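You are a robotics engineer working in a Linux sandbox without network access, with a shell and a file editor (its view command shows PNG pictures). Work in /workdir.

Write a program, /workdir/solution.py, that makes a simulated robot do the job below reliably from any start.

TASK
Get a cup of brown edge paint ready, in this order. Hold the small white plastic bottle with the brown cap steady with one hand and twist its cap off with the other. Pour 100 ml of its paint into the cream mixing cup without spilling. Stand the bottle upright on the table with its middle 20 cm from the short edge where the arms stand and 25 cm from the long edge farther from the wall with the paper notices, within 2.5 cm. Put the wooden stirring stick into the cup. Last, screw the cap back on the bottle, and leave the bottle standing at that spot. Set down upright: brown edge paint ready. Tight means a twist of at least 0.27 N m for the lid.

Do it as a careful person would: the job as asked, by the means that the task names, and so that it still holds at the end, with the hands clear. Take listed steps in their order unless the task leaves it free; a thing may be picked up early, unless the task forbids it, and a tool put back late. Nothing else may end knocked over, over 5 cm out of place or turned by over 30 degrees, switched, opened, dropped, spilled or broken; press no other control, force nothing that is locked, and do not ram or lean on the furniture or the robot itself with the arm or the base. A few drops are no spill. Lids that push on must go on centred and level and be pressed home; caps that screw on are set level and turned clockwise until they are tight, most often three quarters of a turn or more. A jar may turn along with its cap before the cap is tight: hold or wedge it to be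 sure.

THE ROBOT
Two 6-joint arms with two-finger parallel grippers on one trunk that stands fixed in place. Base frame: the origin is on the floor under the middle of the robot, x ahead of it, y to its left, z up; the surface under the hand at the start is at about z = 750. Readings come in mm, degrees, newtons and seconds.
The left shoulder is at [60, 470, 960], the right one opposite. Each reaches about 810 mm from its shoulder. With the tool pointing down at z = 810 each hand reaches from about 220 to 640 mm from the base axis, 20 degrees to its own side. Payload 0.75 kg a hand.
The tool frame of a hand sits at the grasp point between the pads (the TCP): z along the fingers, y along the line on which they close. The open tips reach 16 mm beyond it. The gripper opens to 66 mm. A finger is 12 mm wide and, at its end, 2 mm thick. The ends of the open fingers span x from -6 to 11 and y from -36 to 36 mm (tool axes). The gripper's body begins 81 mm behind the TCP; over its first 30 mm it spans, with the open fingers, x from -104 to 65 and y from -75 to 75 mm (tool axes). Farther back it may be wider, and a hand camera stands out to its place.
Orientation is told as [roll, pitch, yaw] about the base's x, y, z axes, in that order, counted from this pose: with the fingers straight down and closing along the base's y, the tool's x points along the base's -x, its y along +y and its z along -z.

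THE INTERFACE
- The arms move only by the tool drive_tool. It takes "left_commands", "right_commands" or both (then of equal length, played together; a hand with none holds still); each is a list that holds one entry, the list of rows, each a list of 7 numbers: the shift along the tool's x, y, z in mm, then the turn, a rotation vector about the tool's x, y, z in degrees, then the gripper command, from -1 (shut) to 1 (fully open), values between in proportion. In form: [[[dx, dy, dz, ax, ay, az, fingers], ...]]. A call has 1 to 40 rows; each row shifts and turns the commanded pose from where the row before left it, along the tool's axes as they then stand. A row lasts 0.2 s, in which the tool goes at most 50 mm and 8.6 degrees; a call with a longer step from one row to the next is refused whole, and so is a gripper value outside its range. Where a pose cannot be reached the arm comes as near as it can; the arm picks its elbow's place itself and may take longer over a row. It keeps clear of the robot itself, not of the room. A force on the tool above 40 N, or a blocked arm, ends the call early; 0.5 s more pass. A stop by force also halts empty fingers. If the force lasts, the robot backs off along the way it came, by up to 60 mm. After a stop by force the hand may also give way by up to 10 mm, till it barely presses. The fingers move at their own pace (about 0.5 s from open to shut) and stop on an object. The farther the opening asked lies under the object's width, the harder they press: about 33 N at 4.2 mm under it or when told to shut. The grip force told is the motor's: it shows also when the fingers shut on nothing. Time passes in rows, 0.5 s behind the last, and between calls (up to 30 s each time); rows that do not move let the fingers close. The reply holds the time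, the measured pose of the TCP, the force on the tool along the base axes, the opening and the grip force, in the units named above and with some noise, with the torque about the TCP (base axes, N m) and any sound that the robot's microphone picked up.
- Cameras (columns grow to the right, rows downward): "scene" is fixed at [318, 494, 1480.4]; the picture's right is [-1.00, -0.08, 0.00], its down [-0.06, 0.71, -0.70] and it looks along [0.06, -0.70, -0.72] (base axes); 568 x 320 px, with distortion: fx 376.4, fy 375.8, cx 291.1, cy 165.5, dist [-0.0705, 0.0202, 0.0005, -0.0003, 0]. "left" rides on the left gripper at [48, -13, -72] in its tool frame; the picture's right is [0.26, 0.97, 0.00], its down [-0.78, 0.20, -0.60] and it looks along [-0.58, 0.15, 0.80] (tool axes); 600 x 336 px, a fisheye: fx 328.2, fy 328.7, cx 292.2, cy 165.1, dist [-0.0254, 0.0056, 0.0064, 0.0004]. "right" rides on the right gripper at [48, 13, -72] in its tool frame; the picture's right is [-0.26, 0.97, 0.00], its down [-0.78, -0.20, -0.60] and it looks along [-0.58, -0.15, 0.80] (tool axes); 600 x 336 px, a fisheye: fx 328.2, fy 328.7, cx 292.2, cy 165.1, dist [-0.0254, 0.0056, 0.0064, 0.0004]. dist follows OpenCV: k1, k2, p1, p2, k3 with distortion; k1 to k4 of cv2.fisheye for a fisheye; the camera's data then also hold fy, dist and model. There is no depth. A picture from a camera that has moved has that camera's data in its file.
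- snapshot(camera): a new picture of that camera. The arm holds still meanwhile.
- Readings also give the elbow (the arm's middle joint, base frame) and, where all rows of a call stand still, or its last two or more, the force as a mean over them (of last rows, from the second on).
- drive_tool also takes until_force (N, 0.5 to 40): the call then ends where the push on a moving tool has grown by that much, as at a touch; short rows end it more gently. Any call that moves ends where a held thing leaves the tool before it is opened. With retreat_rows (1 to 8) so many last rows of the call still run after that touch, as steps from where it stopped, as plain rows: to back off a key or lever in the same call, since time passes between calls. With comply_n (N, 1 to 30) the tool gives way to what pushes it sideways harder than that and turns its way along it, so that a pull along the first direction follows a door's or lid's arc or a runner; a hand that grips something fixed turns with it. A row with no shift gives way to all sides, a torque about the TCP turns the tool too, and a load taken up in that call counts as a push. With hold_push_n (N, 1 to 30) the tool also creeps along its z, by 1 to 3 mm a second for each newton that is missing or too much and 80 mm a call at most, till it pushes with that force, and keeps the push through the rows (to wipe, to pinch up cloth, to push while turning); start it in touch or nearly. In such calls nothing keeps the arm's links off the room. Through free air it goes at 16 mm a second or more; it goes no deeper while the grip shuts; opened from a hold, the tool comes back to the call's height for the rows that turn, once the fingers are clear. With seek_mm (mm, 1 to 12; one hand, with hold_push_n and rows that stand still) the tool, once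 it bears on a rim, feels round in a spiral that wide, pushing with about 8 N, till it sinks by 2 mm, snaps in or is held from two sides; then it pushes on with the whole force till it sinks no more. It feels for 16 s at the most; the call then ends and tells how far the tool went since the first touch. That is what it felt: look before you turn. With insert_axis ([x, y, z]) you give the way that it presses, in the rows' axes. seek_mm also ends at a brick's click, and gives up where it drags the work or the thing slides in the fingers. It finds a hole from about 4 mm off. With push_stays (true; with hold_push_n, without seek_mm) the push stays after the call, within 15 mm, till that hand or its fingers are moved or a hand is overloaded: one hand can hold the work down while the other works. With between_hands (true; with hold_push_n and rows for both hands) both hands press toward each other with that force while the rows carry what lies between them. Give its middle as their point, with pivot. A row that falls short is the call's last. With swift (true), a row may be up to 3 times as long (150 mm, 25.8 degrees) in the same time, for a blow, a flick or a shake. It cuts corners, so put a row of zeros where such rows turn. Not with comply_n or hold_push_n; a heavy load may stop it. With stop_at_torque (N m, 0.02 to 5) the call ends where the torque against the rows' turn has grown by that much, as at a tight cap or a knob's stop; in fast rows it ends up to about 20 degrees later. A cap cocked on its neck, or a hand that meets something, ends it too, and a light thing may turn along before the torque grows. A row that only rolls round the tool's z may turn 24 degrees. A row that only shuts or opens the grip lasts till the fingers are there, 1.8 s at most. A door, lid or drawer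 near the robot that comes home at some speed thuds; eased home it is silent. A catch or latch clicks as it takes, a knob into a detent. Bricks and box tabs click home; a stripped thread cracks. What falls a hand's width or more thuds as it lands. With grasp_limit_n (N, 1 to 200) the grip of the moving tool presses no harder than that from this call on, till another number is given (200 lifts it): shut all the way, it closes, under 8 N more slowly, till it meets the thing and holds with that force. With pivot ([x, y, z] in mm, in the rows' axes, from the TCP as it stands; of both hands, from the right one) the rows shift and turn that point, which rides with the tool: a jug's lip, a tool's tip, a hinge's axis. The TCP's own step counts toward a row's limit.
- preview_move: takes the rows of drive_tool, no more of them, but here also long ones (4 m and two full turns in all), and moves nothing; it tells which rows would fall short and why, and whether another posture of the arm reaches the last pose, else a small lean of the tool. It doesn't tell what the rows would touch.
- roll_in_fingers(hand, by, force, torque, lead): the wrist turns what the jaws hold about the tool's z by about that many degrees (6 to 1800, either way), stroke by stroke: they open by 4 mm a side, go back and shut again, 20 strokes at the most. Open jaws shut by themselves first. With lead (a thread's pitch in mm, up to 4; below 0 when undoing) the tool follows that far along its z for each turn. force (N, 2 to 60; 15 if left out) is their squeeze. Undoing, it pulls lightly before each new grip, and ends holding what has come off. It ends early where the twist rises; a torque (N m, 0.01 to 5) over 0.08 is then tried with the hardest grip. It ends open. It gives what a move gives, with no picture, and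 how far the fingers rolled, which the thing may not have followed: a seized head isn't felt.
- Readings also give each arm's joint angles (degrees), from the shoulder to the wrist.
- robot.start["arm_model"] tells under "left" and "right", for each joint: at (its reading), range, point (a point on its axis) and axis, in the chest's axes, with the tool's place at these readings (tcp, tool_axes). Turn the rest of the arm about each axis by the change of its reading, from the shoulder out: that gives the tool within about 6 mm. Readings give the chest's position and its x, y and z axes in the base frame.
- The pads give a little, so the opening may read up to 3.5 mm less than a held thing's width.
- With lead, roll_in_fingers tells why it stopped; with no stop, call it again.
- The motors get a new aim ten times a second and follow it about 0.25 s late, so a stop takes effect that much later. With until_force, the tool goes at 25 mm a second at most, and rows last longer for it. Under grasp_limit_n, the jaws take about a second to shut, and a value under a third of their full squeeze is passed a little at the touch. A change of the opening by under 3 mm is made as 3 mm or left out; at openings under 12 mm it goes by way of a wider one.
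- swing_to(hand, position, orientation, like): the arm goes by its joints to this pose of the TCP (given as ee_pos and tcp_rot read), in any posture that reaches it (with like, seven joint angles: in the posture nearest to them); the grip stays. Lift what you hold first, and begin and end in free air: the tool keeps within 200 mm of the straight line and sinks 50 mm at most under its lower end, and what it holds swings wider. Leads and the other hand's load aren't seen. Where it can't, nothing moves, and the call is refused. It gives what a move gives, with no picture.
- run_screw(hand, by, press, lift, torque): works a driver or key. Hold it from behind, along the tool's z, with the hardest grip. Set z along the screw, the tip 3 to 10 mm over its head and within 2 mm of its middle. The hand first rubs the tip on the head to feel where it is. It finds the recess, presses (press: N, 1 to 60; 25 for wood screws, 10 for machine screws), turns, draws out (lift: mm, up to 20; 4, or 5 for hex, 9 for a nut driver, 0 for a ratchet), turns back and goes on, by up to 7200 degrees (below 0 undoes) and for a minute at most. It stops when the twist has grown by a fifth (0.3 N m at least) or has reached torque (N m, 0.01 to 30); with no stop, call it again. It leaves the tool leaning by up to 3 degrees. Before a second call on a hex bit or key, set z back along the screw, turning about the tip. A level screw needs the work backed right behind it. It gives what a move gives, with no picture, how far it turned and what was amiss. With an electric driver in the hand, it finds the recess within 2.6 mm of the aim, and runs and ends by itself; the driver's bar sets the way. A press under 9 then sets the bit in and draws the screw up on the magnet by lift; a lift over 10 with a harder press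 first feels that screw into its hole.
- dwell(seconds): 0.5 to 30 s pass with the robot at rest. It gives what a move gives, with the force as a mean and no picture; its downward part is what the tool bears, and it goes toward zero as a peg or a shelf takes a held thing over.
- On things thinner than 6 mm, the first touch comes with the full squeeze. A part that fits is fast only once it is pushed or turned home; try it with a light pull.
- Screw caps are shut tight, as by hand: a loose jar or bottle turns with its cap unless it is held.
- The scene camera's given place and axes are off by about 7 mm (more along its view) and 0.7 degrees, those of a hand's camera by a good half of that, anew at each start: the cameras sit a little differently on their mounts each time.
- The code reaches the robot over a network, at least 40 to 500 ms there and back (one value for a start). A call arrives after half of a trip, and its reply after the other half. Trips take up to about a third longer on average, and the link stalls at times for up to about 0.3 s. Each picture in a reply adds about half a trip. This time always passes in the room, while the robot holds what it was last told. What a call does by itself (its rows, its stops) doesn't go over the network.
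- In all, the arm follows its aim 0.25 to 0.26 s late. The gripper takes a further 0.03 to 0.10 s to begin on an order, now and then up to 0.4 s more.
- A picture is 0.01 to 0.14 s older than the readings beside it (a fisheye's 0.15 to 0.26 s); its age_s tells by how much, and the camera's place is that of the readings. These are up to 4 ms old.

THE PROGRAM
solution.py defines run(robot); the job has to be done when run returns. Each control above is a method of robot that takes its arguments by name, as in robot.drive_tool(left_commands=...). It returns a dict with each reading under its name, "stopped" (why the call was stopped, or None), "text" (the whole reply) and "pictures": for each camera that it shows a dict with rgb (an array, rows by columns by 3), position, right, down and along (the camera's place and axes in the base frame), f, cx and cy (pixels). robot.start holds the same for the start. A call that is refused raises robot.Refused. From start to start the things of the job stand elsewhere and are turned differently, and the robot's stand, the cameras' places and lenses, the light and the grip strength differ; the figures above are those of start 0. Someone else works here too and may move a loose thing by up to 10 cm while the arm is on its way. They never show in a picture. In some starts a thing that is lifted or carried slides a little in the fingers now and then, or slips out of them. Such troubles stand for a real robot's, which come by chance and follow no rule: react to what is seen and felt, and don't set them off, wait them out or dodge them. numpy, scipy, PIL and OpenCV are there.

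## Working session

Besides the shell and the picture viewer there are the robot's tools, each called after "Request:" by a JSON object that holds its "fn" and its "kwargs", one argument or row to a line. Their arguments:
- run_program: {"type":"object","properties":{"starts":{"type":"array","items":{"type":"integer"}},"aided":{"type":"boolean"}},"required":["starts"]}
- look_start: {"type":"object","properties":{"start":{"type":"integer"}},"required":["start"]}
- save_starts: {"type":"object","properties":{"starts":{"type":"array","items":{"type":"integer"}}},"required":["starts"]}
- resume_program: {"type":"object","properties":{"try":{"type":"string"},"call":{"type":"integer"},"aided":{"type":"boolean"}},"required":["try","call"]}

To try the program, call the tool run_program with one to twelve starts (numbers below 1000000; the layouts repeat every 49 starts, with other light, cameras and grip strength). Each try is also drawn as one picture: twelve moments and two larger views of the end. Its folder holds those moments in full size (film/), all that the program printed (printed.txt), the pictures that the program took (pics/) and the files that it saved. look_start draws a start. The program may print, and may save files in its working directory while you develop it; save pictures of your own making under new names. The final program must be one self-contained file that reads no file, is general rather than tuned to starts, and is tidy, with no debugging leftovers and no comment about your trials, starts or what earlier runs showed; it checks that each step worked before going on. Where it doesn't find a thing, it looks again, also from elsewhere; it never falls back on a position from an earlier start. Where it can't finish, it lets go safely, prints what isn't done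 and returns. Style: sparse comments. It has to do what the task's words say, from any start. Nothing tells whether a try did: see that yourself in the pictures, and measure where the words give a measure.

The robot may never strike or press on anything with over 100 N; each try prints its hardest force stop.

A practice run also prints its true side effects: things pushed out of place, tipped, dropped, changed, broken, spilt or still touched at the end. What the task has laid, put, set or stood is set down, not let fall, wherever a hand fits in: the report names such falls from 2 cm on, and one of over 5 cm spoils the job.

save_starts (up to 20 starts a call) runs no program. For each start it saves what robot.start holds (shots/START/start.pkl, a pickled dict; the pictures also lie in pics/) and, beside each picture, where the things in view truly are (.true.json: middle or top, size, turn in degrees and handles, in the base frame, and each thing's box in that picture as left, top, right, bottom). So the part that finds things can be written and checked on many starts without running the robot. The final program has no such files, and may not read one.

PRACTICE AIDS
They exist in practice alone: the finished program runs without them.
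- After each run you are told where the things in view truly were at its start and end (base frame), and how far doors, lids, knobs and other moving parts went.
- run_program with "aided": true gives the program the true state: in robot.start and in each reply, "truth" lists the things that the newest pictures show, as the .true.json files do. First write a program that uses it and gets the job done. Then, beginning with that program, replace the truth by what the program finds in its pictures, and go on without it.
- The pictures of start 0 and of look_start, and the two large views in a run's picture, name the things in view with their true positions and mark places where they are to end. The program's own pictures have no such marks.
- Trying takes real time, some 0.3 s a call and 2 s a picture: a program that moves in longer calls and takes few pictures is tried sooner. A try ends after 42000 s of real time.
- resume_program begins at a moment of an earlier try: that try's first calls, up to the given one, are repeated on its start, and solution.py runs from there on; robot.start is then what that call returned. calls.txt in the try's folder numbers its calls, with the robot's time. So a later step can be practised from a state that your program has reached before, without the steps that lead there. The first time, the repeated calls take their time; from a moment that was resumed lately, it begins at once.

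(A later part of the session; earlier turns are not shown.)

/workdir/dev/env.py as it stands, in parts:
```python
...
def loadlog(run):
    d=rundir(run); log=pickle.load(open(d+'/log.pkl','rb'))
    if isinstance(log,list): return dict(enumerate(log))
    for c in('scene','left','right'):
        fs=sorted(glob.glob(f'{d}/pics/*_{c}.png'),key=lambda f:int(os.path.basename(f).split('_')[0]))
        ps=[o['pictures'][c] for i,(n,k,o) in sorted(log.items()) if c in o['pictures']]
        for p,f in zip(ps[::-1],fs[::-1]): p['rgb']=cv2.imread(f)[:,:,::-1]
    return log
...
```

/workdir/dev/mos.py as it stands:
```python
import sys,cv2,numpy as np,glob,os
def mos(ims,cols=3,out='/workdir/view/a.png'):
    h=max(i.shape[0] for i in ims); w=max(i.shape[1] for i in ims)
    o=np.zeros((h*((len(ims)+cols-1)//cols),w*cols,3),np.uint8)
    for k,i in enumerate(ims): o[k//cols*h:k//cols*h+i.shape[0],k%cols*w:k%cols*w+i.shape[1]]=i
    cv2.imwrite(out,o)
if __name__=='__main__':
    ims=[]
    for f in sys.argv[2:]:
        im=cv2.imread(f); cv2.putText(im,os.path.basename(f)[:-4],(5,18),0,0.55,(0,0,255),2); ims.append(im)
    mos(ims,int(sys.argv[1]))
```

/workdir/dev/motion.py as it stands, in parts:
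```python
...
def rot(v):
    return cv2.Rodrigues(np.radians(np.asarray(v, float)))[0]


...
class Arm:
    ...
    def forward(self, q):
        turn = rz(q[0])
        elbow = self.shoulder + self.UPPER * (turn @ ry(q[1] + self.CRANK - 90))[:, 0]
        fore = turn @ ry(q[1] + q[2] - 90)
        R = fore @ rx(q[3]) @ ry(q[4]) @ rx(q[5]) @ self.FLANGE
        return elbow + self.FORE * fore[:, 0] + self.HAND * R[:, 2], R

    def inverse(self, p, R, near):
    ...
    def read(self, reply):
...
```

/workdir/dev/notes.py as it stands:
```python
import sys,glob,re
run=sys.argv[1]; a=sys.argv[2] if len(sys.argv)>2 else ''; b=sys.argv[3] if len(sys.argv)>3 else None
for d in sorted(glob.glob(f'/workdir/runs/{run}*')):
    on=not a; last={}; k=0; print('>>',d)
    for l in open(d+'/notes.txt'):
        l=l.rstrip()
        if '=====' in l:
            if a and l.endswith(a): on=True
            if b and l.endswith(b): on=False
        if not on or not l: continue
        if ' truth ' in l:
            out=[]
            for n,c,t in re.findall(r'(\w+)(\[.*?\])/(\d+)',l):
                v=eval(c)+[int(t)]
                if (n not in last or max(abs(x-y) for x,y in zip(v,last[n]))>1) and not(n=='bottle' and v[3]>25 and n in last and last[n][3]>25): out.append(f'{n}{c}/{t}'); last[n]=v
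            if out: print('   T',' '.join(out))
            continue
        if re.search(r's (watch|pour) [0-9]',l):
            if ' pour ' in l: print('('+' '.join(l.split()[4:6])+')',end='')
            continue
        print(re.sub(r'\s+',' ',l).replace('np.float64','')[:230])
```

```bash
cd /workdir/dev; python notes.py 023_start7 hold_bottle | grep -v " learn .*True" | cut -c1-170 | head -50; python notes.py 023_start17 | cut -c1-130 | head -75
```

```text
>> /workdir/runs/023_start7
#25 63s ===== hold_bottle
#26 64s plan the bottle 17 gap 40 [-62. 54. 85. 34. -44. -21.]
   T bottle[301, -144, 824]/0 cup[484, 10, 795]/0 stick[345, 10, 752]/0 lid[301, -144, 893]/0
#28 71s sight left [ 301.52 -141.45 894.97] [ 2.08 -4.41] 0.66 tool [-49.38 6.21 77.06] dq [ 0.3 -0.2 0.3 -1.6 -0.7 0.8]
#34 77s sight left [ 302.33 -145.01 898.39] [ 0.3 -1.26] 0.67 tool [-73.92 0.53 40.19] dq [ 0.3 -0.2 0.4 -1.6 -0.8 0.8]
#37 80s sight left [ 302.89 -144.6 898.75] [ 0.35 -0.9 ] 0.69 tool [-75.59 0.26 10.88] dq [ 0.3 -0.2 0.3 -1.6 -0.8 0.9]
#41 85s closed left 51.1
#42 85s ===== uncap
#42 85s plan the cap 12 gap 40 [ 53. 15. 101. -1. 65. 158.]
#44 94s sight right [ 303.23 -141.75 899.45] [0.43 1.79] 0.84 tool [ 0.33 -0.21 74.49] dq [-0.1 -0.2 0.2 1. -1.3 -2.5]
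#47 97s sight right [ 303.56 -141.82 899.83] [0.37 1.25] 0.84 tool [ 1.51 -0.93 36.34] dq [-0.1 -0.2 0.2 1. -1.4 -2.5]
#51 102s sight right [ 303.13 -142.02 898.54] [0.08 0.73] 0.77 tool [-0.34 -0.2 3.02] dq [-0.1 -0.2 0.2 1. -1.4 -2.6]
#52 104s cap width 32.4
#54 114s turned [0.61 0. 3.02] -0.09
#55 115s pulled [ 0.08 -0.67 8.45] -0.09
#59 121s plan the cap 11 gap 40 [ 54. 16. 100. -1. 65. 159.]
   T lid[300, -144, 897]/0
#62 132s sight right [ 304.14 -140.98 904.43] [0.79 1.57] 0.8 tool [ 2.15 -0.5 65.76] dq [-0.1 -0.1 0.2 1. -1.5 -2.5]
#68 138s sight right [ 304.19 -141.36 902.76] [0.63 1.27] 0.82 tool [ 0.09 -1.49 38.75] dq [-0.1 0. 0.2 1. -1.5 -2.5]
#75 145s sight right [ 304.34 -141.07 901.01] [0.58 1.09] 0.8 tool [ 0.12 -1.59 2.74] dq [-0.2 0.1 0.1 1. -1.6 -2.6]
#83 151s sight right [ 304.7 -140.81 900.47] [0.72 1.11] 0.82 tool [ 0.63 -0.49 1.94] dq [-0.2 0.2 0.1 0.9 -1.7 -2.6]
#89 156s sight right [ 305.07 -140.63 900.26] [0.45 1.29] 0.78 tool [ 0.24 -0.52 1.91] dq [-0.2 0.2 0.1 0.9 -1.8 -2.6]
#90 158s cap width 31.8
#91 162s STOPPED drive_tool stopped in row 15 (right hand): the held thing left the tool; the commanded pose is now the measured one
#91 162s Traceback (most recent call last):
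 File "solution.py", line 1692, in run
 r=getattr(job,step)()
 File "solution.py", line 1292, in uncap
 self.check(arm, arm.follow([arm.goal - [0, 0, 0, 0, 0, arm.goal[5] + 166]], turn=8, free=False))
 ~~~~~~~~~~^^^^^^^^^^^^^^^^^^^^^^^^^^^^^^^^^^^^^^^^^^^^^^^^^^^^^^^^^^^^^^^^^^^^^^^^^^^^^^^^^^^^^^
 File "solution.py", line 833, in check
 raise Stuck(f"the {arm.name} hand was stopped: {stopped}")
<run_path>.Stuck: the right hand was stopped: stopped in row 15 (right hand): the held thing left the tool; the commanded pose is now the measured one
#91 162s cpu 9.28
>> /workdir/runs/023_start17
#0 0s ===== survey
   T bottle[355, -64, 824]/0 cup[493, -109, 795]/0 stick[261, 78, 752]/0 lid[355, -64, 893]/0
#1 0s learn scene bottle True [-357.4 70.7 0. -0.2 0.5] 1.5
#2 0s learn scene cup True [-492.6 114.7 -0. -0.4 0.3] 2.9
#2 0s plan look 2 gap 50 [-65. 11. 98. -2. 34. -61.]
#4 5s learn left cup True [ 4.5 -16.7 7.6 2.6 0.8] 1.7
#4 5s learn left bottle True [-4.6 -0.4 3.4 0.2 -0.2] 1.0
#4 5s plan look 3 gap 50 [-61. 13. 93. 17. 54. 29.]
#6 9s learn left cup True [ 3. -5. 1.9 0.7 0.2] 1.4
#6 9s learn left bottle True [ 0.6 -0.7 0.4 -0.5 0.2] 0.6
#6 9s plan look 3 gap 50 [-67. 9. 106. 61. 35. 78.]
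#8 14s learn left cup True [-3.9 -6.6 -4.7 0.2 0.2] 3.3
#8 14s learn left bottle True [-0.9 -0.8 1.6 -0.3 0.1] 1.2
#8 14s plan look 9 gap 50 [-22. 50. 54. 105. -79. 100.]
#10 22s learn left cup True [-6.4 0.1 -2.1 -1.3 0.3] 5.5
#10 22s learn left bottle True [-0.9 0.1 0.2 -0.8 1.1] 2.1
#10 22s dq 4 [-0.7 -0.5 0.8 1. -3. -2.6] [0.6 0.3 0.4 0.2 0.2 0.5]
#10 22s plan look 3 gap 50 [-48. 19. 83. 152. -84. 126.]
#12 26s corner [203.55 163.35 -0.72 -0.51] 40 40
#12 26s plan look 7 gap 50 [-50. 25. 97. 155. -72. 150.]
#14 28s corner [204.39 161.8 -0.7 -0.15] 34 38
#14 28s learn left table True [-204.4 -161.8 0.7 0.1] 1.8
#16 39s plan look 2 gap 50 [ 76. 20. 81. -27. 88. 37.]
#18 42s learn right cup True [-15.9 3.9 -14. -5.1 -2.9] 5.4
#18 42s learn right bottle True [ 2.1 -1.8 -0.8 -0.7 -0. ] 1.3
#18 42s plan look 2 gap 50 [ 68. 20. 74. -20. 74. 117.]
#20 47s learn right cup True [ 3.5 -4. -7.1 -0.4 -0.3] 3.4
#20 47s learn right bottle True [ 0.3 -1.5 -0.8 -0.6 0. ] 1.1
#20 47s plan look 5 gap 50 [ 76. 3. 109. -56. 72. -47.]
#22 54s learn right cup True [-2.2 2.8 1.8 0.2 -0.5] 2.2
#22 54s learn right bottle True [-0.6 0.2 0.6 0.3 0.1] 0.3
#22 54s plan look 4 gap 50 [ 92. 47. 73. -78. 96. -120.]
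#24 60s learn right cup False [-146.8 -13.3 -0.4 -2.1 10.5] 586.9
#24 60s learn right bottle True [1.3 0.8 1. 1. 2.3] 7.0
#24 60s dq 4 [-0.6 -0.4 0.2 3.2 -2.7 3.5] [0.3 0.3 0.4 0.3 0.3 0.6]
#26 67s learn scene cup True [ 0.9 0. -0. -0.2 0.1] 0.0
#26 67s learn scene bottle True [-0.8 0.2 0. 0.1 0.4] 0.1
#26 67s survey [360.9 -60.65 898. ] [ 497.08 -105.35 840. ] [205.93 162.85 -0.23] [404.91 -87.96 898. ] 1
#27 67s learn scene bottle True [-357.4 70.7 0. -0.2 0.5] 1.5
#28 67s learn scene cup True [-492.5 114.8 -0. -0.5 0.3] 2.9
#28 67s plan look 4 gap 50 [-52. 19. 78. 7. 53. 100.]
#30 73s learn left cup True [ 2.6 -21. 9. 1.6 1. ] 1.2
#30 73s learn left bottle True [-0.7 -1.9 1.7 0.3 0.6] 1.2
#30 73s plan look 3 gap 50 [-83. 30. 75. 63. 62. 130.]
#32 77s learn left cup True [-4.1 -4.7 -2. 1.7 -1.3] 3.8
#32 77s learn left bottle True [ 0.2 -0.4 1.5 0.9 -0.7] 2.5
#32 77s plan look 5 gap 50 [ -84. 33. 73. 40. 62. -111.]
#34 85s learn left cup True [ 9.9 -3.4 1.9 1.1 1.3] 4.9
#34 85s learn left bottle True [ 0.1 -0.8 1.7 0.3 -0.9] 2.5
#34 85s plan look 12 gap 50 [-82. 24. 89. 43. 67. -26.]
#36 90s learn left cup True [-1.8 -1. 1.1 0.1 0. ] 0.5
#36 90s learn left bottle True [ 0.3 -0.7 0.7 0.7 1. ] 2.2
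#36 90s dq 4 [-0.7 -0.1 0.1 1.1 -2.5 -2.7] [0.6 0.4 0.7 0.2 0.4 0.6]
#36 90s plan look 3 gap 50 [-48. 18. 83. -28. 90. -54.]
#38 94s corner [207.19 158.36 -0.08 -0.19] 40 40
#38 94s plan look 7 gap 50 [-50. 26. 96. -25. 78. -30.]
#40 96s corner [208.01 158.35 -0.54 -0.11] 35 38
#40 96s learn left table True [-208. -158.3 0.5 0.1] 1.4
#41 101s plan look 3 gap 50 [ 32. 8. 88. 5. 72. -89.]
#43 106s learn right cup True [10.8 15.4 11.5 -4.2 -0.3] 3.5
#43 106s learn right bottle True [ 2.2 -0.4 4.3 -1.4 0.4] 2.5
#43 106s plan look 3 gap 50 [ 85. 13. 106. -71. 75. -84.]
#45 111s learn right cup True [-2. -1.5 -9.5 -0.9 -1.6] 3.9
#45 111s learn right bottle True [ 0.6 -1.7 1. -0.2 -0.3] 0.9
#45 111s plan look 5 gap 50 [ 91. 7. 133. -99. 55. -134.]
#47 115s learn right cup True [-0.3 1.7 -0.1 -0. 0.4] 0.5
#47 115s learn right bottle True [-0.2 -1. 1. -0.5 -0.9] 1.9
#47 115s plan look 10 gap 50 [26. 5. 97. 29. 79. -8.]
#49 124s learn right cup True [ 2.1 0.3 -2.3 0.2 -0.1] 0.6
#49 124s learn right bottle True [-0. -1.8 0.9 0.4 0. ] 0.6
#49 124s dq 4 [-0.8 -0.3 0.4 3.1 -2.8 3.6] [0.2 0.4 0.5 0.2 0.3 0.5]
#51 127s learn scene cup True [ 0.9 0. -0. -0.3 0.1] 0.1
#51 127s learn scene bottle True [-1.1 0.2 0. 0.2 0.4] 0.1
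#51 127s survey [362.13 -61.71 898. ] [ 499.22 -106.34 840. ] [209.29 160.44 0.1 ] [409.73 -89.21 898. ] 0
```

```bash
cd /workdir/dev; python notes.py 023_start17 hold_bottle | cut -c1-150 | head -22; python notes.py 023_start13 hold_bottle | grep -v " learn .*True" | cut -c1-150; cat > /tmp/a.py <<'E'
PARTS=['motion','body','vision','shapes']; exec(open('/workdir/dev/env.py').read())
log=loadlog('023_start7')
for i in range(52,57):
    n,k,o=log[i]; print(i,n,o['right_ee_pos'],o['right_joint angles'],o['right_ft_force'],o['right_grip_width'],o['left_ee_pos'])
log=loadlog('023_start17')
ids=[24]+[i for i in sorted(log) if i>51 and 'left' in log[i][2]['pictures']][:3]
print(ids)
mos([cv2.cvtColor(list(log[i][2]['pictures'].values())[0]['rgb'].copy(),cv2.COLOR_RGB2BGR) for i in ids],2)
E
python /tmp/a.py
```

```text
>> /workdir/runs/023_start17
#51 127s ===== hold_bottle
#52 128s plan the bottle 15 gap 40 [-60. 48. 101. -1. -48. 3.]
   T bottle[355, -64, 824]/0 cup[493, -109, 795]/0 stick[261, 78, 752]/0
#56 139s learn scene bottle True [-0.8 0.2 0. 0.1 0.3] 0.1
#56 139s plan the bottle 15 gap 40 [-60. 48. 101. -1. -48. 3.]
#60 155s learn scene bottle True [-0.7 0.2 0. 0.2 0.4] 0.1
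#60 155s plan the bottle 16 gap 40 [-60. 48. 101. -1. -48. 3.]
#64 169s learn scene bottle True [-0.5 0.1 0. 0.1 0.3] 0.0
#64 169s plan the bottle 16 gap 40 [-60. 48. 101. -1. -48. 3.]
#68 185s learn scene bottle True [-0.4 0.1 0. 0.1 0.3] 0.0
#68 185s plan the bottle 16 gap 40 [-60. 48. 101. -1. -48. 3.]
#72 200s learn scene bottle True [-0.4 0.1 0. 0.1 0.4] 0.0
#72 200s plan the bottle 16 gap 40 [-60. 48. 101. -1. -48. 3.]
#76 217s learn scene bottle True [-0.3 0.1 0. 0.1 0.3] 0.0
#76 217s Traceback (most recent call last):
 File "solution.py", line 1692, in run
 r=getattr(job,step)()
 File "solution.py", line 1279, in hold_bottle
 self.take_bottle()
 ~~~~~~~~~~~~~~~~^^
 File "solution.py", line 1186, in take_bottle
>> /workdir/runs/023_start13
#26 60s ===== hold_bottle
#27 61s plan the bottle 17 gap 40 [-60. 51. 94. -2. -43. -5.]
   T bottle[368, -91, 824]/0 cup[514, 28, 795]/0 stick[250, -113, 752]/0 lid[368, -91, 893]/0
#29 69s sight left [369.3 -97.16 899.06] [ 1.04 -2.21] 0.62 tool [-55.08 0.84 79.4 ] dq [-1.7 0.3 -0.4 2.4 -2.2 4.6]
#37 76s sight left [368.32 -94.24 898.47] [ 0.59 -0.46] 0.64 tool [-69.27 -0.89 34.7 ] dq [-1.7 0.3 -0.4 2.4 -2.2 4.6]
#44 82s sight left [368.21 -93.89 898.26] [ 0.17 -0.18] 0.64 tool [-76.86 0.87 11.63] dq [-1.7 0.3 -0.4 2.4 -2.2 4.6]
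#49 88s closed left 51.0
#50 88s ===== uncap
#50 88s plan the cap 13 gap 40 [ 51. 29. 79. 2. 71. 159.]
#52 95s sight right [370.12 -93.55 899.4 ] [1.62 0.77] 0.83 tool [ 0.9 1.29 72.2 ] dq [ 0.1 0.6 -0.5 -2.5 1.3 -2.6]
#60 103s sight right [370.36 -94.07 898.9 ] [1.23 0.55] 0.89 tool [-1.05 -0.31 37.71] dq [ 0.1 0.6 -0.4 -2.6 1.3 -2.5]
#63 106s sight right [370.07 -94.93 898. ] [0.62 0.11] 0.72 tool [-0.42 -0.25 3.05] dq [ 0.1 0.6 -0.4 -2.6 1.2 -2.5]
#71 112s sight right [369.61 -95.03 897.94] [-0.41 -0.28] 0.75 tool [ 0.6 0.1 -0.22] dq [ 0.2 0.6 -0.4 -2.6 1.3 -2.5]
#79 118s sight right [370.49 -94.73 898.09] [0.89 0.25] 0.73 tool [1.18 0.06 2.79] dq [ 0.2 0.6 -0.4 -2.6 1.2 -2.5]
#80 119s cap width 31.8
#82 129s turned [-0.11 0.33 3.15] -0.2
#83 131s pulled [ 0.51 -0.21 11.34] -0.2
   T lid[369, -91, 946]/1
#85 133s sight right [371.29 -94.28 900.66] [0.2 0.07] 0.79 tool [ 2.88 -0.95 52.39] dq [ 0.2 0.6 -0.4 -2.6 1.2 -2.4]
#85 133s ===== pour
#86 133s pour way [90. 78. 65. 64. 64. 46. 46. 34. 27. 20. 16. 16.] 24 21 40 (285, 210, 20) [ -42. 46. 98. 24. -55. -106.] [ 43. 43. 48. -6. 75. -156.
   T lid[515, -76, 937]/16
#89 137s rim (([515.32, 20.14, 842.88]), ([ 0.47, -1.05]), ([514.18, 22.85, 840. ]), (0.975609756097561))
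   T bottle[426, -19, 849]/1
   T bottle[425, -24, 848]/30
#97 147s cup from lip [ 1.37 -2.89 1.96]
#99 149s cup from lip [ 0.81 -0.77 1.24]
(52 0.0)(55 0)(58 0)(61 0)(64 0)(67 0)(70 0)(72.6 0)(74.5 0)(76.3 0)(77.6 0)(78.9 0)(80.2 1.9)(81.3 3.7)(82.4 8.2)(83.5 16.5)(84.7 27.0)(85.8 37.2)(87
#155 191s ===== stand_bottle
   T bottle[431, -26, 860]/0 lid[228, -446, 999]/6
#157 197s plan carry the bottle 26 gap 40 [-62. 44. 101. -12. -45. 0.]
   T bottle[403, -139, 838]/1 lid[226, -446, 998]/6
#160 204s down 20 [ 3.5 -0.2 -14.8] [-9. 15. 11.]
   T bottle[408, -140, 824]/0
#165 210s sight left [ 407.11 -145.12 898.04] [ 1.65 -1.62] 0.79 tool [-52.23 -0.29 78.81] dq [-1.8 0.3 -0.4 2.4 -2.2 4.7]
#165 210s spot [ 401.5 -143.1 898. ] [ 407.11 -145.12 898.04]
#165 210s ===== take_stick
#166 210s stick [ 248.67 -118.32 91.94]
#167 212s plan the stick 36 gap 10 [-67. 47. 74. -9. 47. 19.]
#169 216s stick True [ 248.81 -112.69 91.43] [0.24 0.91]
#173 221s stick True [ 249.02 -112.51 91.6 ] [0.3 1. ]
#177 226s down 13 [ 1.2 1. -11.1] [ 2. -4. 11.]
#178 228s down 16 [ 1.2 -0.6 -11.3] [-8. 21. 13.]
#181 230s stick width 12.9 [-1.11 1.07 7.73] [-0.54 -1.41 -1.09]
#182 233s ===== dip_stick
   T stick[251, -112, 821]/0
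#183 233s plan the cup 25 gap 21 [-58. 48. 72. 80. 59. 59.]
   T stick[518, 33, 955]/83
   T stick[518, 33, 953]/83
   T stick[517, 34, 830]/83
   T stick[530, 31, 819]/59
#196 254s handle Sighting(place=([512.19, 21.35, 843.08]), axis=([-0.02, -0. , 1. ]), share=(0.8658536585365854), spread=([[ 0.24, -0.07, -0.38, -0.04
 [-0.07, 0.1 , 0.13, 0.09, 0.01],
 [-0.38, 0.13, 0.87, 0.07, 0.06],
 [-0.04, 0.09, 0.07, 0.16, -0. ],
 [-0.08, 0.01, 0.06, -0. , 0.15]])) [567.5 26.02 883.41] 0.3
#196 254s -> True
#196 254s ===== regrip
#197 255s plan the bottle 15 gap 40 [-59. 59. 74. -2. -32. -5.]
#199 262s sight left [ 405.39 -142.43 896.53] [-0.17 0.92] 0.67 tool [-57.5 -3.11 74.42] dq [-1.8 0.3 -0.4 2.4 -2.3 4.8]
#206 268s sight left [ 406.7 -144.68 899.14] [ 0.78 -0.67] 0.83 tool [-73.59 0.56 39.94] dq [-1.8 0.3 -0.4 2.5 -2.3 4.8]
#208 270s sight left [ 405.86 -143.36 897.89] [0.11 0.25] 0.82 tool [-72.96 0.1 10.88] dq [-1.8 0.3 -0.4 2.5 -2.3 4.9]
#212 275s closed left 51.0
#213 275s ===== seat_cap
#213 275s plan the bottle's mouth 9 gap 40 [ 43. 27. 82. 3. 70. -162.]
   T lid[408, -138, 966]/1
#215 280s cap in hand [ 1.45 0.19 7.47 -0.34 -0.07] 0.71 [1.21 0.02 8.11]
#216 280s sight right [ 408.6 -143.69 900.31] [0.7 0.04] 0.78 tool [ 0.63 1.39 73.39] dq [ 0.4 0.5 -0.2 -2.6 1.3 -2.4]
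   T lid[408, -139, 936]/0
#222 286s sight right [ 408.69 -143.85 898.95] [0.61 0.06] 0.84 tool [ 1.34 0.57 44.19] dq [ 0.4 0.5 -0.1 -2.6 1.2 -2.4]
   T lid[409, -139, 912]/0
#229 292s sight right [ 409.19 -143.31 898.13] [0.72 0.17] 0.63 tool [ 0.88 -0.29 20.84] dq [ 0.4 0.4 -0.2 -2.7 1.1 -2.4]
#236 300s hop [0. 0. 0.] [-0.21 -0.42 10.87] [-0.15 -0.74 0.81] [4. 3. 7.]
#237 302s pressed [ 0.67 0.73 -2.09] [ 7.5 5.7 16.3]
   T bottle[410, -138, 824]/0 lid[410, -138, 897]/0
#238 302s ===== tighten
#239 307s twist 100.16 0.08 [-1.28 -0.92 -3.06] None
#240 312s twist 199.82 0.12 [-2.54 0.31 -4.08] None
#241 323s STOPPED drive_tool stopped in row 39 (right hand): the torque grew by the amount asked; the commanded pose is now the measured one
#241 323s twist 255.32 -0.02 [-1.73 1.32 -4.57] None
#242 324s twist 256.04 0.35 [-1.81 1.22 -4.56] None
#243 324s twist 256.96 0.35 [-1.89 1.22 -4.46] None
#244 325s twist 257.46 0.41 [-1.87 1.13 -4.55] None
#245 326s twist 258.08 0.42 [-1.55 1.35 -4.56] None
#246 327s twist 258.58 0.41 [-1.85 1.13 -4.45] None
#247 328s twist 259.32 0.43 [-1.84 1.15 -4.46] None
#248 329s twist 259.81 0.44 [-1.5 1.37 -4.45] None
   T lid[409, -139, 894]/1
#249 329s -> ((259.81385557709297), (0.43880962214588953))
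#249 329s ===== leave
#257 342s sight left [ 406.54 -139.79 897.06] [-1. 1.61] 0.66 tool [-59.5 -2.93 72.59] dq [-1.8 0.3 -0.5 2.5 -2.3 4.9]
#258 348s cpu 18.07
52 drive_tool [302.9, -146.7, 901.2] [53.8, 15.9, 0.0, 100.1, -1.5, 65.4, 159.0] [2.6, 4.4, 3.5] 32.4 [296.4, -148.4, 822.3]
53 drive_tool [303.4, -146.8, 904.3] [53.6, 15.6, 0.0, 99.9, -1.4, 65.7, -148.2] [-1.0, -1.4, 4.5] 32.4 [296.6, -148.4, 822.2]
54 drive_tool [303.5, -146.7, 904.2] [53.6, 15.6, 0.0, 99.9, -1.4, 65.6, -165.4] [3.8, 4.8, 8.8] 32.4 [296.6, -148.4, 822.2]
55 drive_tool [303.0, -147.4, 909.7] [53.6, 15.5, 0.0, 98.9, -1.2, 67.7, -166.1] [-0.7, -1.2, -8.4] 32.4 [296.1, -148.7, 822.2]
56 drive_tool [303.1, -147.2, 904.4] [53.6, 15.7, 0.0, 99.7, -1.3, 66.1, -166.0] [4.9, 4.8, 14.3] 32.4 [296.0, -148.7, 822.2]
[24, 54, 58, 62]
```

View /workdir/view/a.png

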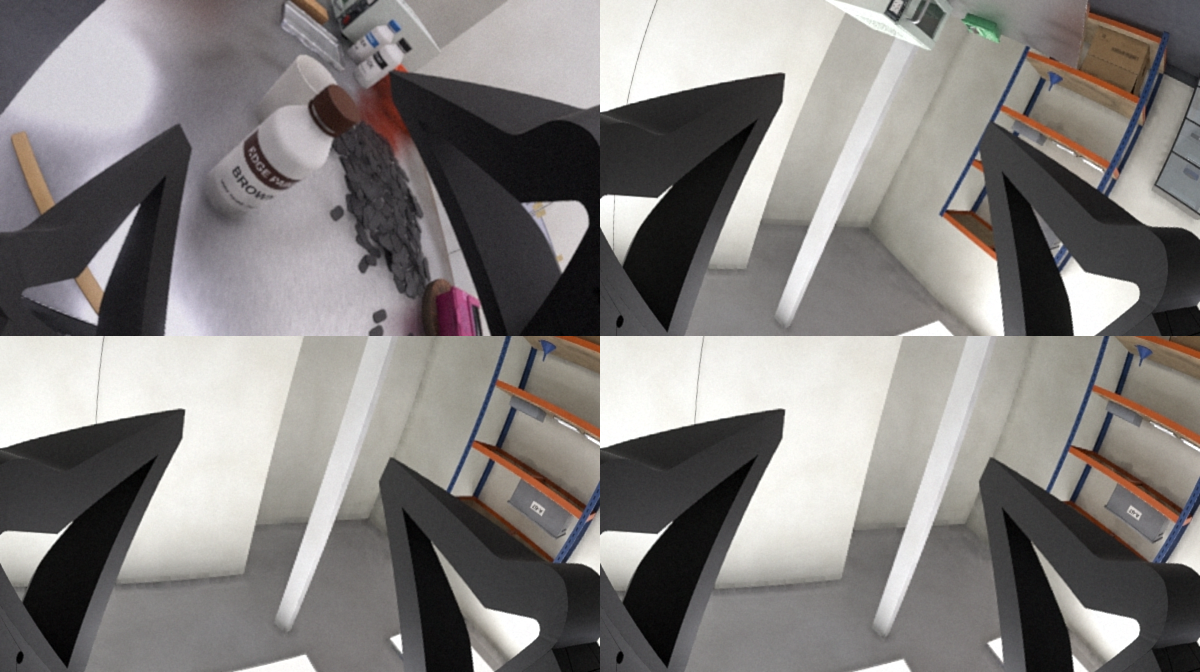

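```bash
cd /workdir/dev; cat > /tmp/a.py <<'E'
PARTS=['motion','body','vision','shapes']; exec(open('/workdir/dev/env.py').read())
log=loadlog('023_start17')
for i in (40,41,50,53,55,57,59):
    n,k,o=log[i]
    if 'left_ee_pos' in o: print(i,n,list(k),len(list(k.values())[0][0]),o['left_ee_pos'],o['left_tcp_rot'],o['left_joint angles'],o['text'][:200].replace('\n',' '))
class F: start=log[50][2]
a=Arm(F,'left'); q=a.q.copy(); p,R=a.forward(q)
for r in log[53][1]['left_commands'][0]:
    p=p+R@r[:3]; R=R@rot(r[3:6]); q=a.inverse(p,R,q); print(q.round(1))
E
python /tmp/a.py
```

```text
41 drive_tool ['left_commands'] 20 [227.0, 441.8, 1005.7] [-4.1, -4.6, 20.3] [7.9, -40.7, 0.0, 134.9, 1.5, 79.9, 27.9] clock: 101.3 left_ee_pos: [227.0, 441.8, 1005.7] left_tcp_rot: [-4.1, -4.6, 20.3] left_ft_force: [10.7, -3.4, 4.4] left_torque: [-0.18, -0.37, 0.08] left_grip_width: 66.1 left_gripper_force: 0.1 left_
50 drive_tool ['right_commands'] 10 [224.6, 443.2, 1004.3] [-3.9, -4.4, 20.5] [7.7, -41.1, 0.0, 135.4, 1.4, 80.1, 27.8] clock: 127.1 left_ee_pos: [224.6, 443.2, 1004.3] left_tcp_rot: [-3.9, -4.4, 20.5] left_ft_force: [5.0, -0.5, -1.1] left_torque: [-0.05, -0.1, 0.01] left_grip_width: 66.1 left_gripper_force: 0.1 left_j
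53 drive_tool ['left_commands'] 31 [389.2, 188.2, 1090.3] [-26.0, -66.1, -12.7] [40.4, -17.8, 0.0, 127.5, 11.1, 1.7, -0.3] clock: 131.6 left_ee_pos: [389.2, 188.2, 1090.3] left_tcp_rot: [-26.0, -66.1, -12.7] left_ft_force: [-9.7, 7.2, -1.9] left_torque: [0.31, 0.24, -0.09] left_grip_width: 66.1 left_gripper_force: 0.0 lef
55 drive_tool ['left_commands'] 32 [287.2, 523.4, 1264.5] [-5.0, -7.5, -2.5] [-19.6, -13.6, 0.0, 62.8, 9.1, 125.4, -16.8] clock: 138.8 left_ee_pos: [287.2, 523.4, 1264.5] left_tcp_rot: [-5.0, -7.5, -2.5] left_ft_force: [-2.2, -2.3, -14.4] left_torque: [0.0, -0.4, 0.0] left_grip_width: 66.1 left_gripper_force: 0.1 left_jo
57 drive_tool ['left_commands'] 33 [467.9, 105.6, 1148.8] [13.6, -84.4, -62.7] [37.6, 1.0, 0.0, 106.7, 136.2, 16.5, -139.9] clock: 146.9 left_ee_pos: [467.9, 105.6, 1148.8] left_tcp_rot: [13.6, -84.4, -62.7] left_ft_force: [1.1, -0.9, 5.9] left_torque: [0.1, -0.02, -0.02] left_grip_width: 66.1 left_gripper_force: 0.1 left_
59 drive_tool ['left_commands'] 35 [287.0, 525.4, 1265.2] [8.7, -5.5, -89.3] [-20.6, -14.4, 0.0, 63.5, 9.8, 124.0, -103.5] clock: 154.7 left_ee_pos: [287.0, 525.4, 1265.2] left_tcp_rot: [8.7, -5.5, -89.3] left_ft_force: [10.5, 3.0, 15.2] left_torque: [-0.18, 0.34, -0.08] left_grip_width: 66.1 left_gripper_force: 0.0 left_
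[ -9.6 -37.9 134.   -1.   76.9 -27.4]
[-12.5 -36.  133.3  -1.2  71.5 -24.9]
[-16.1 -33.5 132.5  -1.3  64.6 -22.6]
[-19.8 -31.  131.6  -2.6  57.7 -20.4]
[-23.4 -28.4 130.8  -2.8  50.8 -18. ]
[-27.1 -25.9 129.9  -3.   43.8 -15.6]
[-30.8 -23.3 129.1  -3.4  36.8 -13.2]
[-34.5 -20.7 128.2  -3.8  29.7 -10.6]
[-38.3 -18.1 127.3  -4.3  22.6  -7.7]
[-39.8 -17.1 126.9  -5.6  15.1  -5.6]
[-39.8 -17.1 126.9  -9.8   7.5  -1.4]
[-39.8 -17.1 126.9  70.6  -1.1 -81.8]
[-39.8 -17.1 126.9   5.8  -8.1 -17.2]
[-39.8 -17.1 126.9   2.1 -15.8 -13.6]
[-41.4 -15.9 126.6   0.5 -23.5 -11.2]
[-45.5 -13.1 125.6  -0.3 -31.3  -7.9]
[-49.6 -10.2 124.6  -0.7 -39.2  -4.8]
[-53.8  -7.3 123.6  -1.3 -47.1  -1.9]
[-58.   -4.3 122.6  -1.4 -55.2   1. ]
[-59.7  -0.9 122.2  -1.5 -58.5   2.2]
[-59.8   2.8 122.2  -1.5 -58.5   2.2]
[-59.8   6.5 122.2  -1.5 -58.5   2.2]
[-59.9  10.2 122.2  -1.5 -58.5   2.2]
[-59.9  14.  122.2  -1.5 -58.5   2.2]
[-60.   17.7 122.1  -1.5 -58.4   2.2]
[-60.   21.4 122.1  -1.5 -58.4   2.2]
[-60.1  25.1 122.1  -1.5 -58.4   2.2]
[-60.1  28.8 122.1  -1.5 -58.4   2.2]
[-60.2  32.5 122.1  -1.5 -58.4   2.2]
[-60.2  35.5 122.1  -1.5 -58.4   2.2]
[-60.2  36.9 122.1  -1.5 -58.4   2.2]
```

```bash
cd /workdir/dev; cat > /tmp/a.py <<'E'
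PARTS=['motion','body','vision','shapes']; exec(open('/workdir/dev/env.py').read())
log=loadlog('023_start17')
for i in (53,55):
    n,k,o=log[i]; t=o['text'].split('\n'); print(i,o['stopped'],[l for l in t if not l.startswith(('left_','right_','chest'))],[k for k in o if not k.startswith(('left_','right_','chest'))])
import collections
C=collections.Counter()
for d in sorted(glob.glob('/workdir/runs/0[12]*/log.pkl')):
    log=pickle.load(open(d,'rb'))
    if isinstance(log,list): continue
    for i,(n,k,o) in log.items():
        for l in o['text'].split('\n'):
            if not l.startswith(('left_','right_','chest','clock','taken','stopped')) and l: C[(d[14:25],i if len(l)>40 else 0,l[:200])]+=1
for k in list(C)[:40]: print(k,C[k])
E
python /tmp/a.py; sed -n 52,58p ../runs/023_start17/calls.txt | cut -c1-300
```

```text
53 None ['clock: 131.6', "left hand out of reach, approached as far as the arm can: row 12 (row 12: the arm can't take that pose from this posture; short by 3.0 mm and 1.0 degrees)", "left joints allow a turn about the tool's z of: [230.0, -260.0]"] ['stopped', 'text', 'clock', 'left hand out of reach, approached as far as the arm can', "left joints allow a turn about the tool's z of", 'truth', 'pictures']
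55 None ['clock: 138.8', 'left hand out of reach, approached as far as the arm can: row 29 (row 29: joint 5 at its end (1 is at the shoulder); short by 35.0 mm and 7.0 degrees)', "left joints allow a turn about the tool's z of: [150.0, -190.0]"] ['stopped', 'text', 'clock', 'left hand out of reach, approached as far as the arm can', "left joints allow a turn about the tool's z of", 'truth', 'pictures']
('016_start0/', 3, "left joints allow a turn about the tool's z of: [150.0, -200.0]") 1
('016_start0/', 5, "left joints allow a turn about the tool's z of: [140.0, -210.0]") 1
('016_start0/', 7, "right joints allow a turn about the tool's z of: [130.0, -210.0]") 1
('016_start0/', 10, "right joints allow a turn about the tool's z of: [130.0, -210.0]") 1
('016_start0/', 11, "left joints allow a turn about the tool's z of: [140.0, -210.0]") 1
('016_start0/', 12, "left joints allow a turn about the tool's z of: [160.0, -190.0]") 1
('016_start0/', 15, "left joints allow a turn about the tool's z of: [150.0, -190.0]") 1
('016_start0/', 16, "left joints allow a turn about the tool's z of: [150.0, -190.0]") 1
('016_start0/', 17, "left joints allow a turn about the tool's z of: [150.0, -190.0]") 1
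('016_start0/', 18, "left joints allow a turn about the tool's z of: [150.0, -190.0]") 1
('016_start0/', 19, "left joints allow a turn about the tool's z of: [150.0, -190.0]") 1
('016_start0/', 20, "left joints allow a turn about the tool's z of: [150.0, -190.0]") 1
('016_start0/', 23, "left joints allow a turn about the tool's z of: [150.0, -190.0]") 1
('016_start0/', 25, "left joints allow a turn about the tool's z of: [150.0, -200.0]") 1
('016_start0/', 26, "left joints allow a turn about the tool's z of: [150.0, -200.0]") 1
('016_start0/', 27, "left joints allow a turn about the tool's z of: [150.0, -200.0]") 1
('016_start0/', 28, "left joints allow a turn about the tool's z of: [150.0, -200.0]") 1
('016_start0/', 30, "right joints allow a turn about the tool's z of: [10.0, -330.0]") 1
('016_start0/', 32, "right joints allow a turn about the tool's z of: [10.0, -330.0]") 1
('016_start0/', 33, "right joints allow a turn about the tool's z of: [10.0, -330.0]") 1
('016_start0/', 34, "right joints allow a turn about the tool's z of: [10.0, -330.0]") 1
('016_start0/', 35, "right joints allow a turn about the tool's z of: [10.0, -330.0]") 1
('016_start0/', 36, "right joints allow a turn about the tool's z of: [10.0, -330.0]") 1
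('016_start0/', 37, "right joints allow a turn about the tool's z of: [10.0, -330.0]") 1
('016_start0/', 38, "right joints allow a turn about the tool's z of: [10.0, -330.0]") 1
('016_start0/', 40, "right joints allow a turn about the tool's z of: [10.0, -330.0]") 1
('016_start0/', 41, "right joints allow a turn about the tool's z of: [10.0, -330.0]") 1
('016_start0/', 42, "right joints allow a turn about the tool's z of: [10.0, -330.0]") 1
('016_start0/', 43, "right joints allow a turn about the tool's z of: [10.0, -330.0]") 1
('016_start0/', 44, "right joints allow a turn about the tool's z of: [10.0, -330.0]") 1
('016_start0/', 45, "right joints allow a turn about the tool's z of: [10.0, -330.0]") 1
('016_start0/', 46, "right joints allow a turn about the tool's z of: [10.0, -330.0]") 1
('016_start0/', 48, "right joints allow a turn about the tool's z of: [10.0, -330.0]") 1
('016_start0/', 49, "right joints allow a turn about the tool's z of: [10.0, -330.0]") 1
('016_start0/', 50, "right joints allow a turn about the tool's z of: [10.0, -330.0]") 1
('016_start0/', 51, "right joints allow a turn about the tool's z of: [10.0, -330.0]") 1
('016_start0/', 52, "right joints allow a turn about the tool's z of: [10.0, -330.0]") 1
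('016_start0/', 53, "right joints allow a turn about the tool's z of: [10.0, -330.0]") 1
('016_start0/', 54, "right joints allow a turn about the tool's z of: [10.0, -330.0]") 1
('016_start0/', 56, "right joints allow a turn about the tool's z of: [10.0, -330.0]") 1
52 128.5 s drive_tool
53 131.6 s drive_tool
54 131.8 s snapshot
55 138.8 s drive_tool
56 139.0 s snapshot
57 146.9 s drive_tool
58 147.0 s snapshot
```

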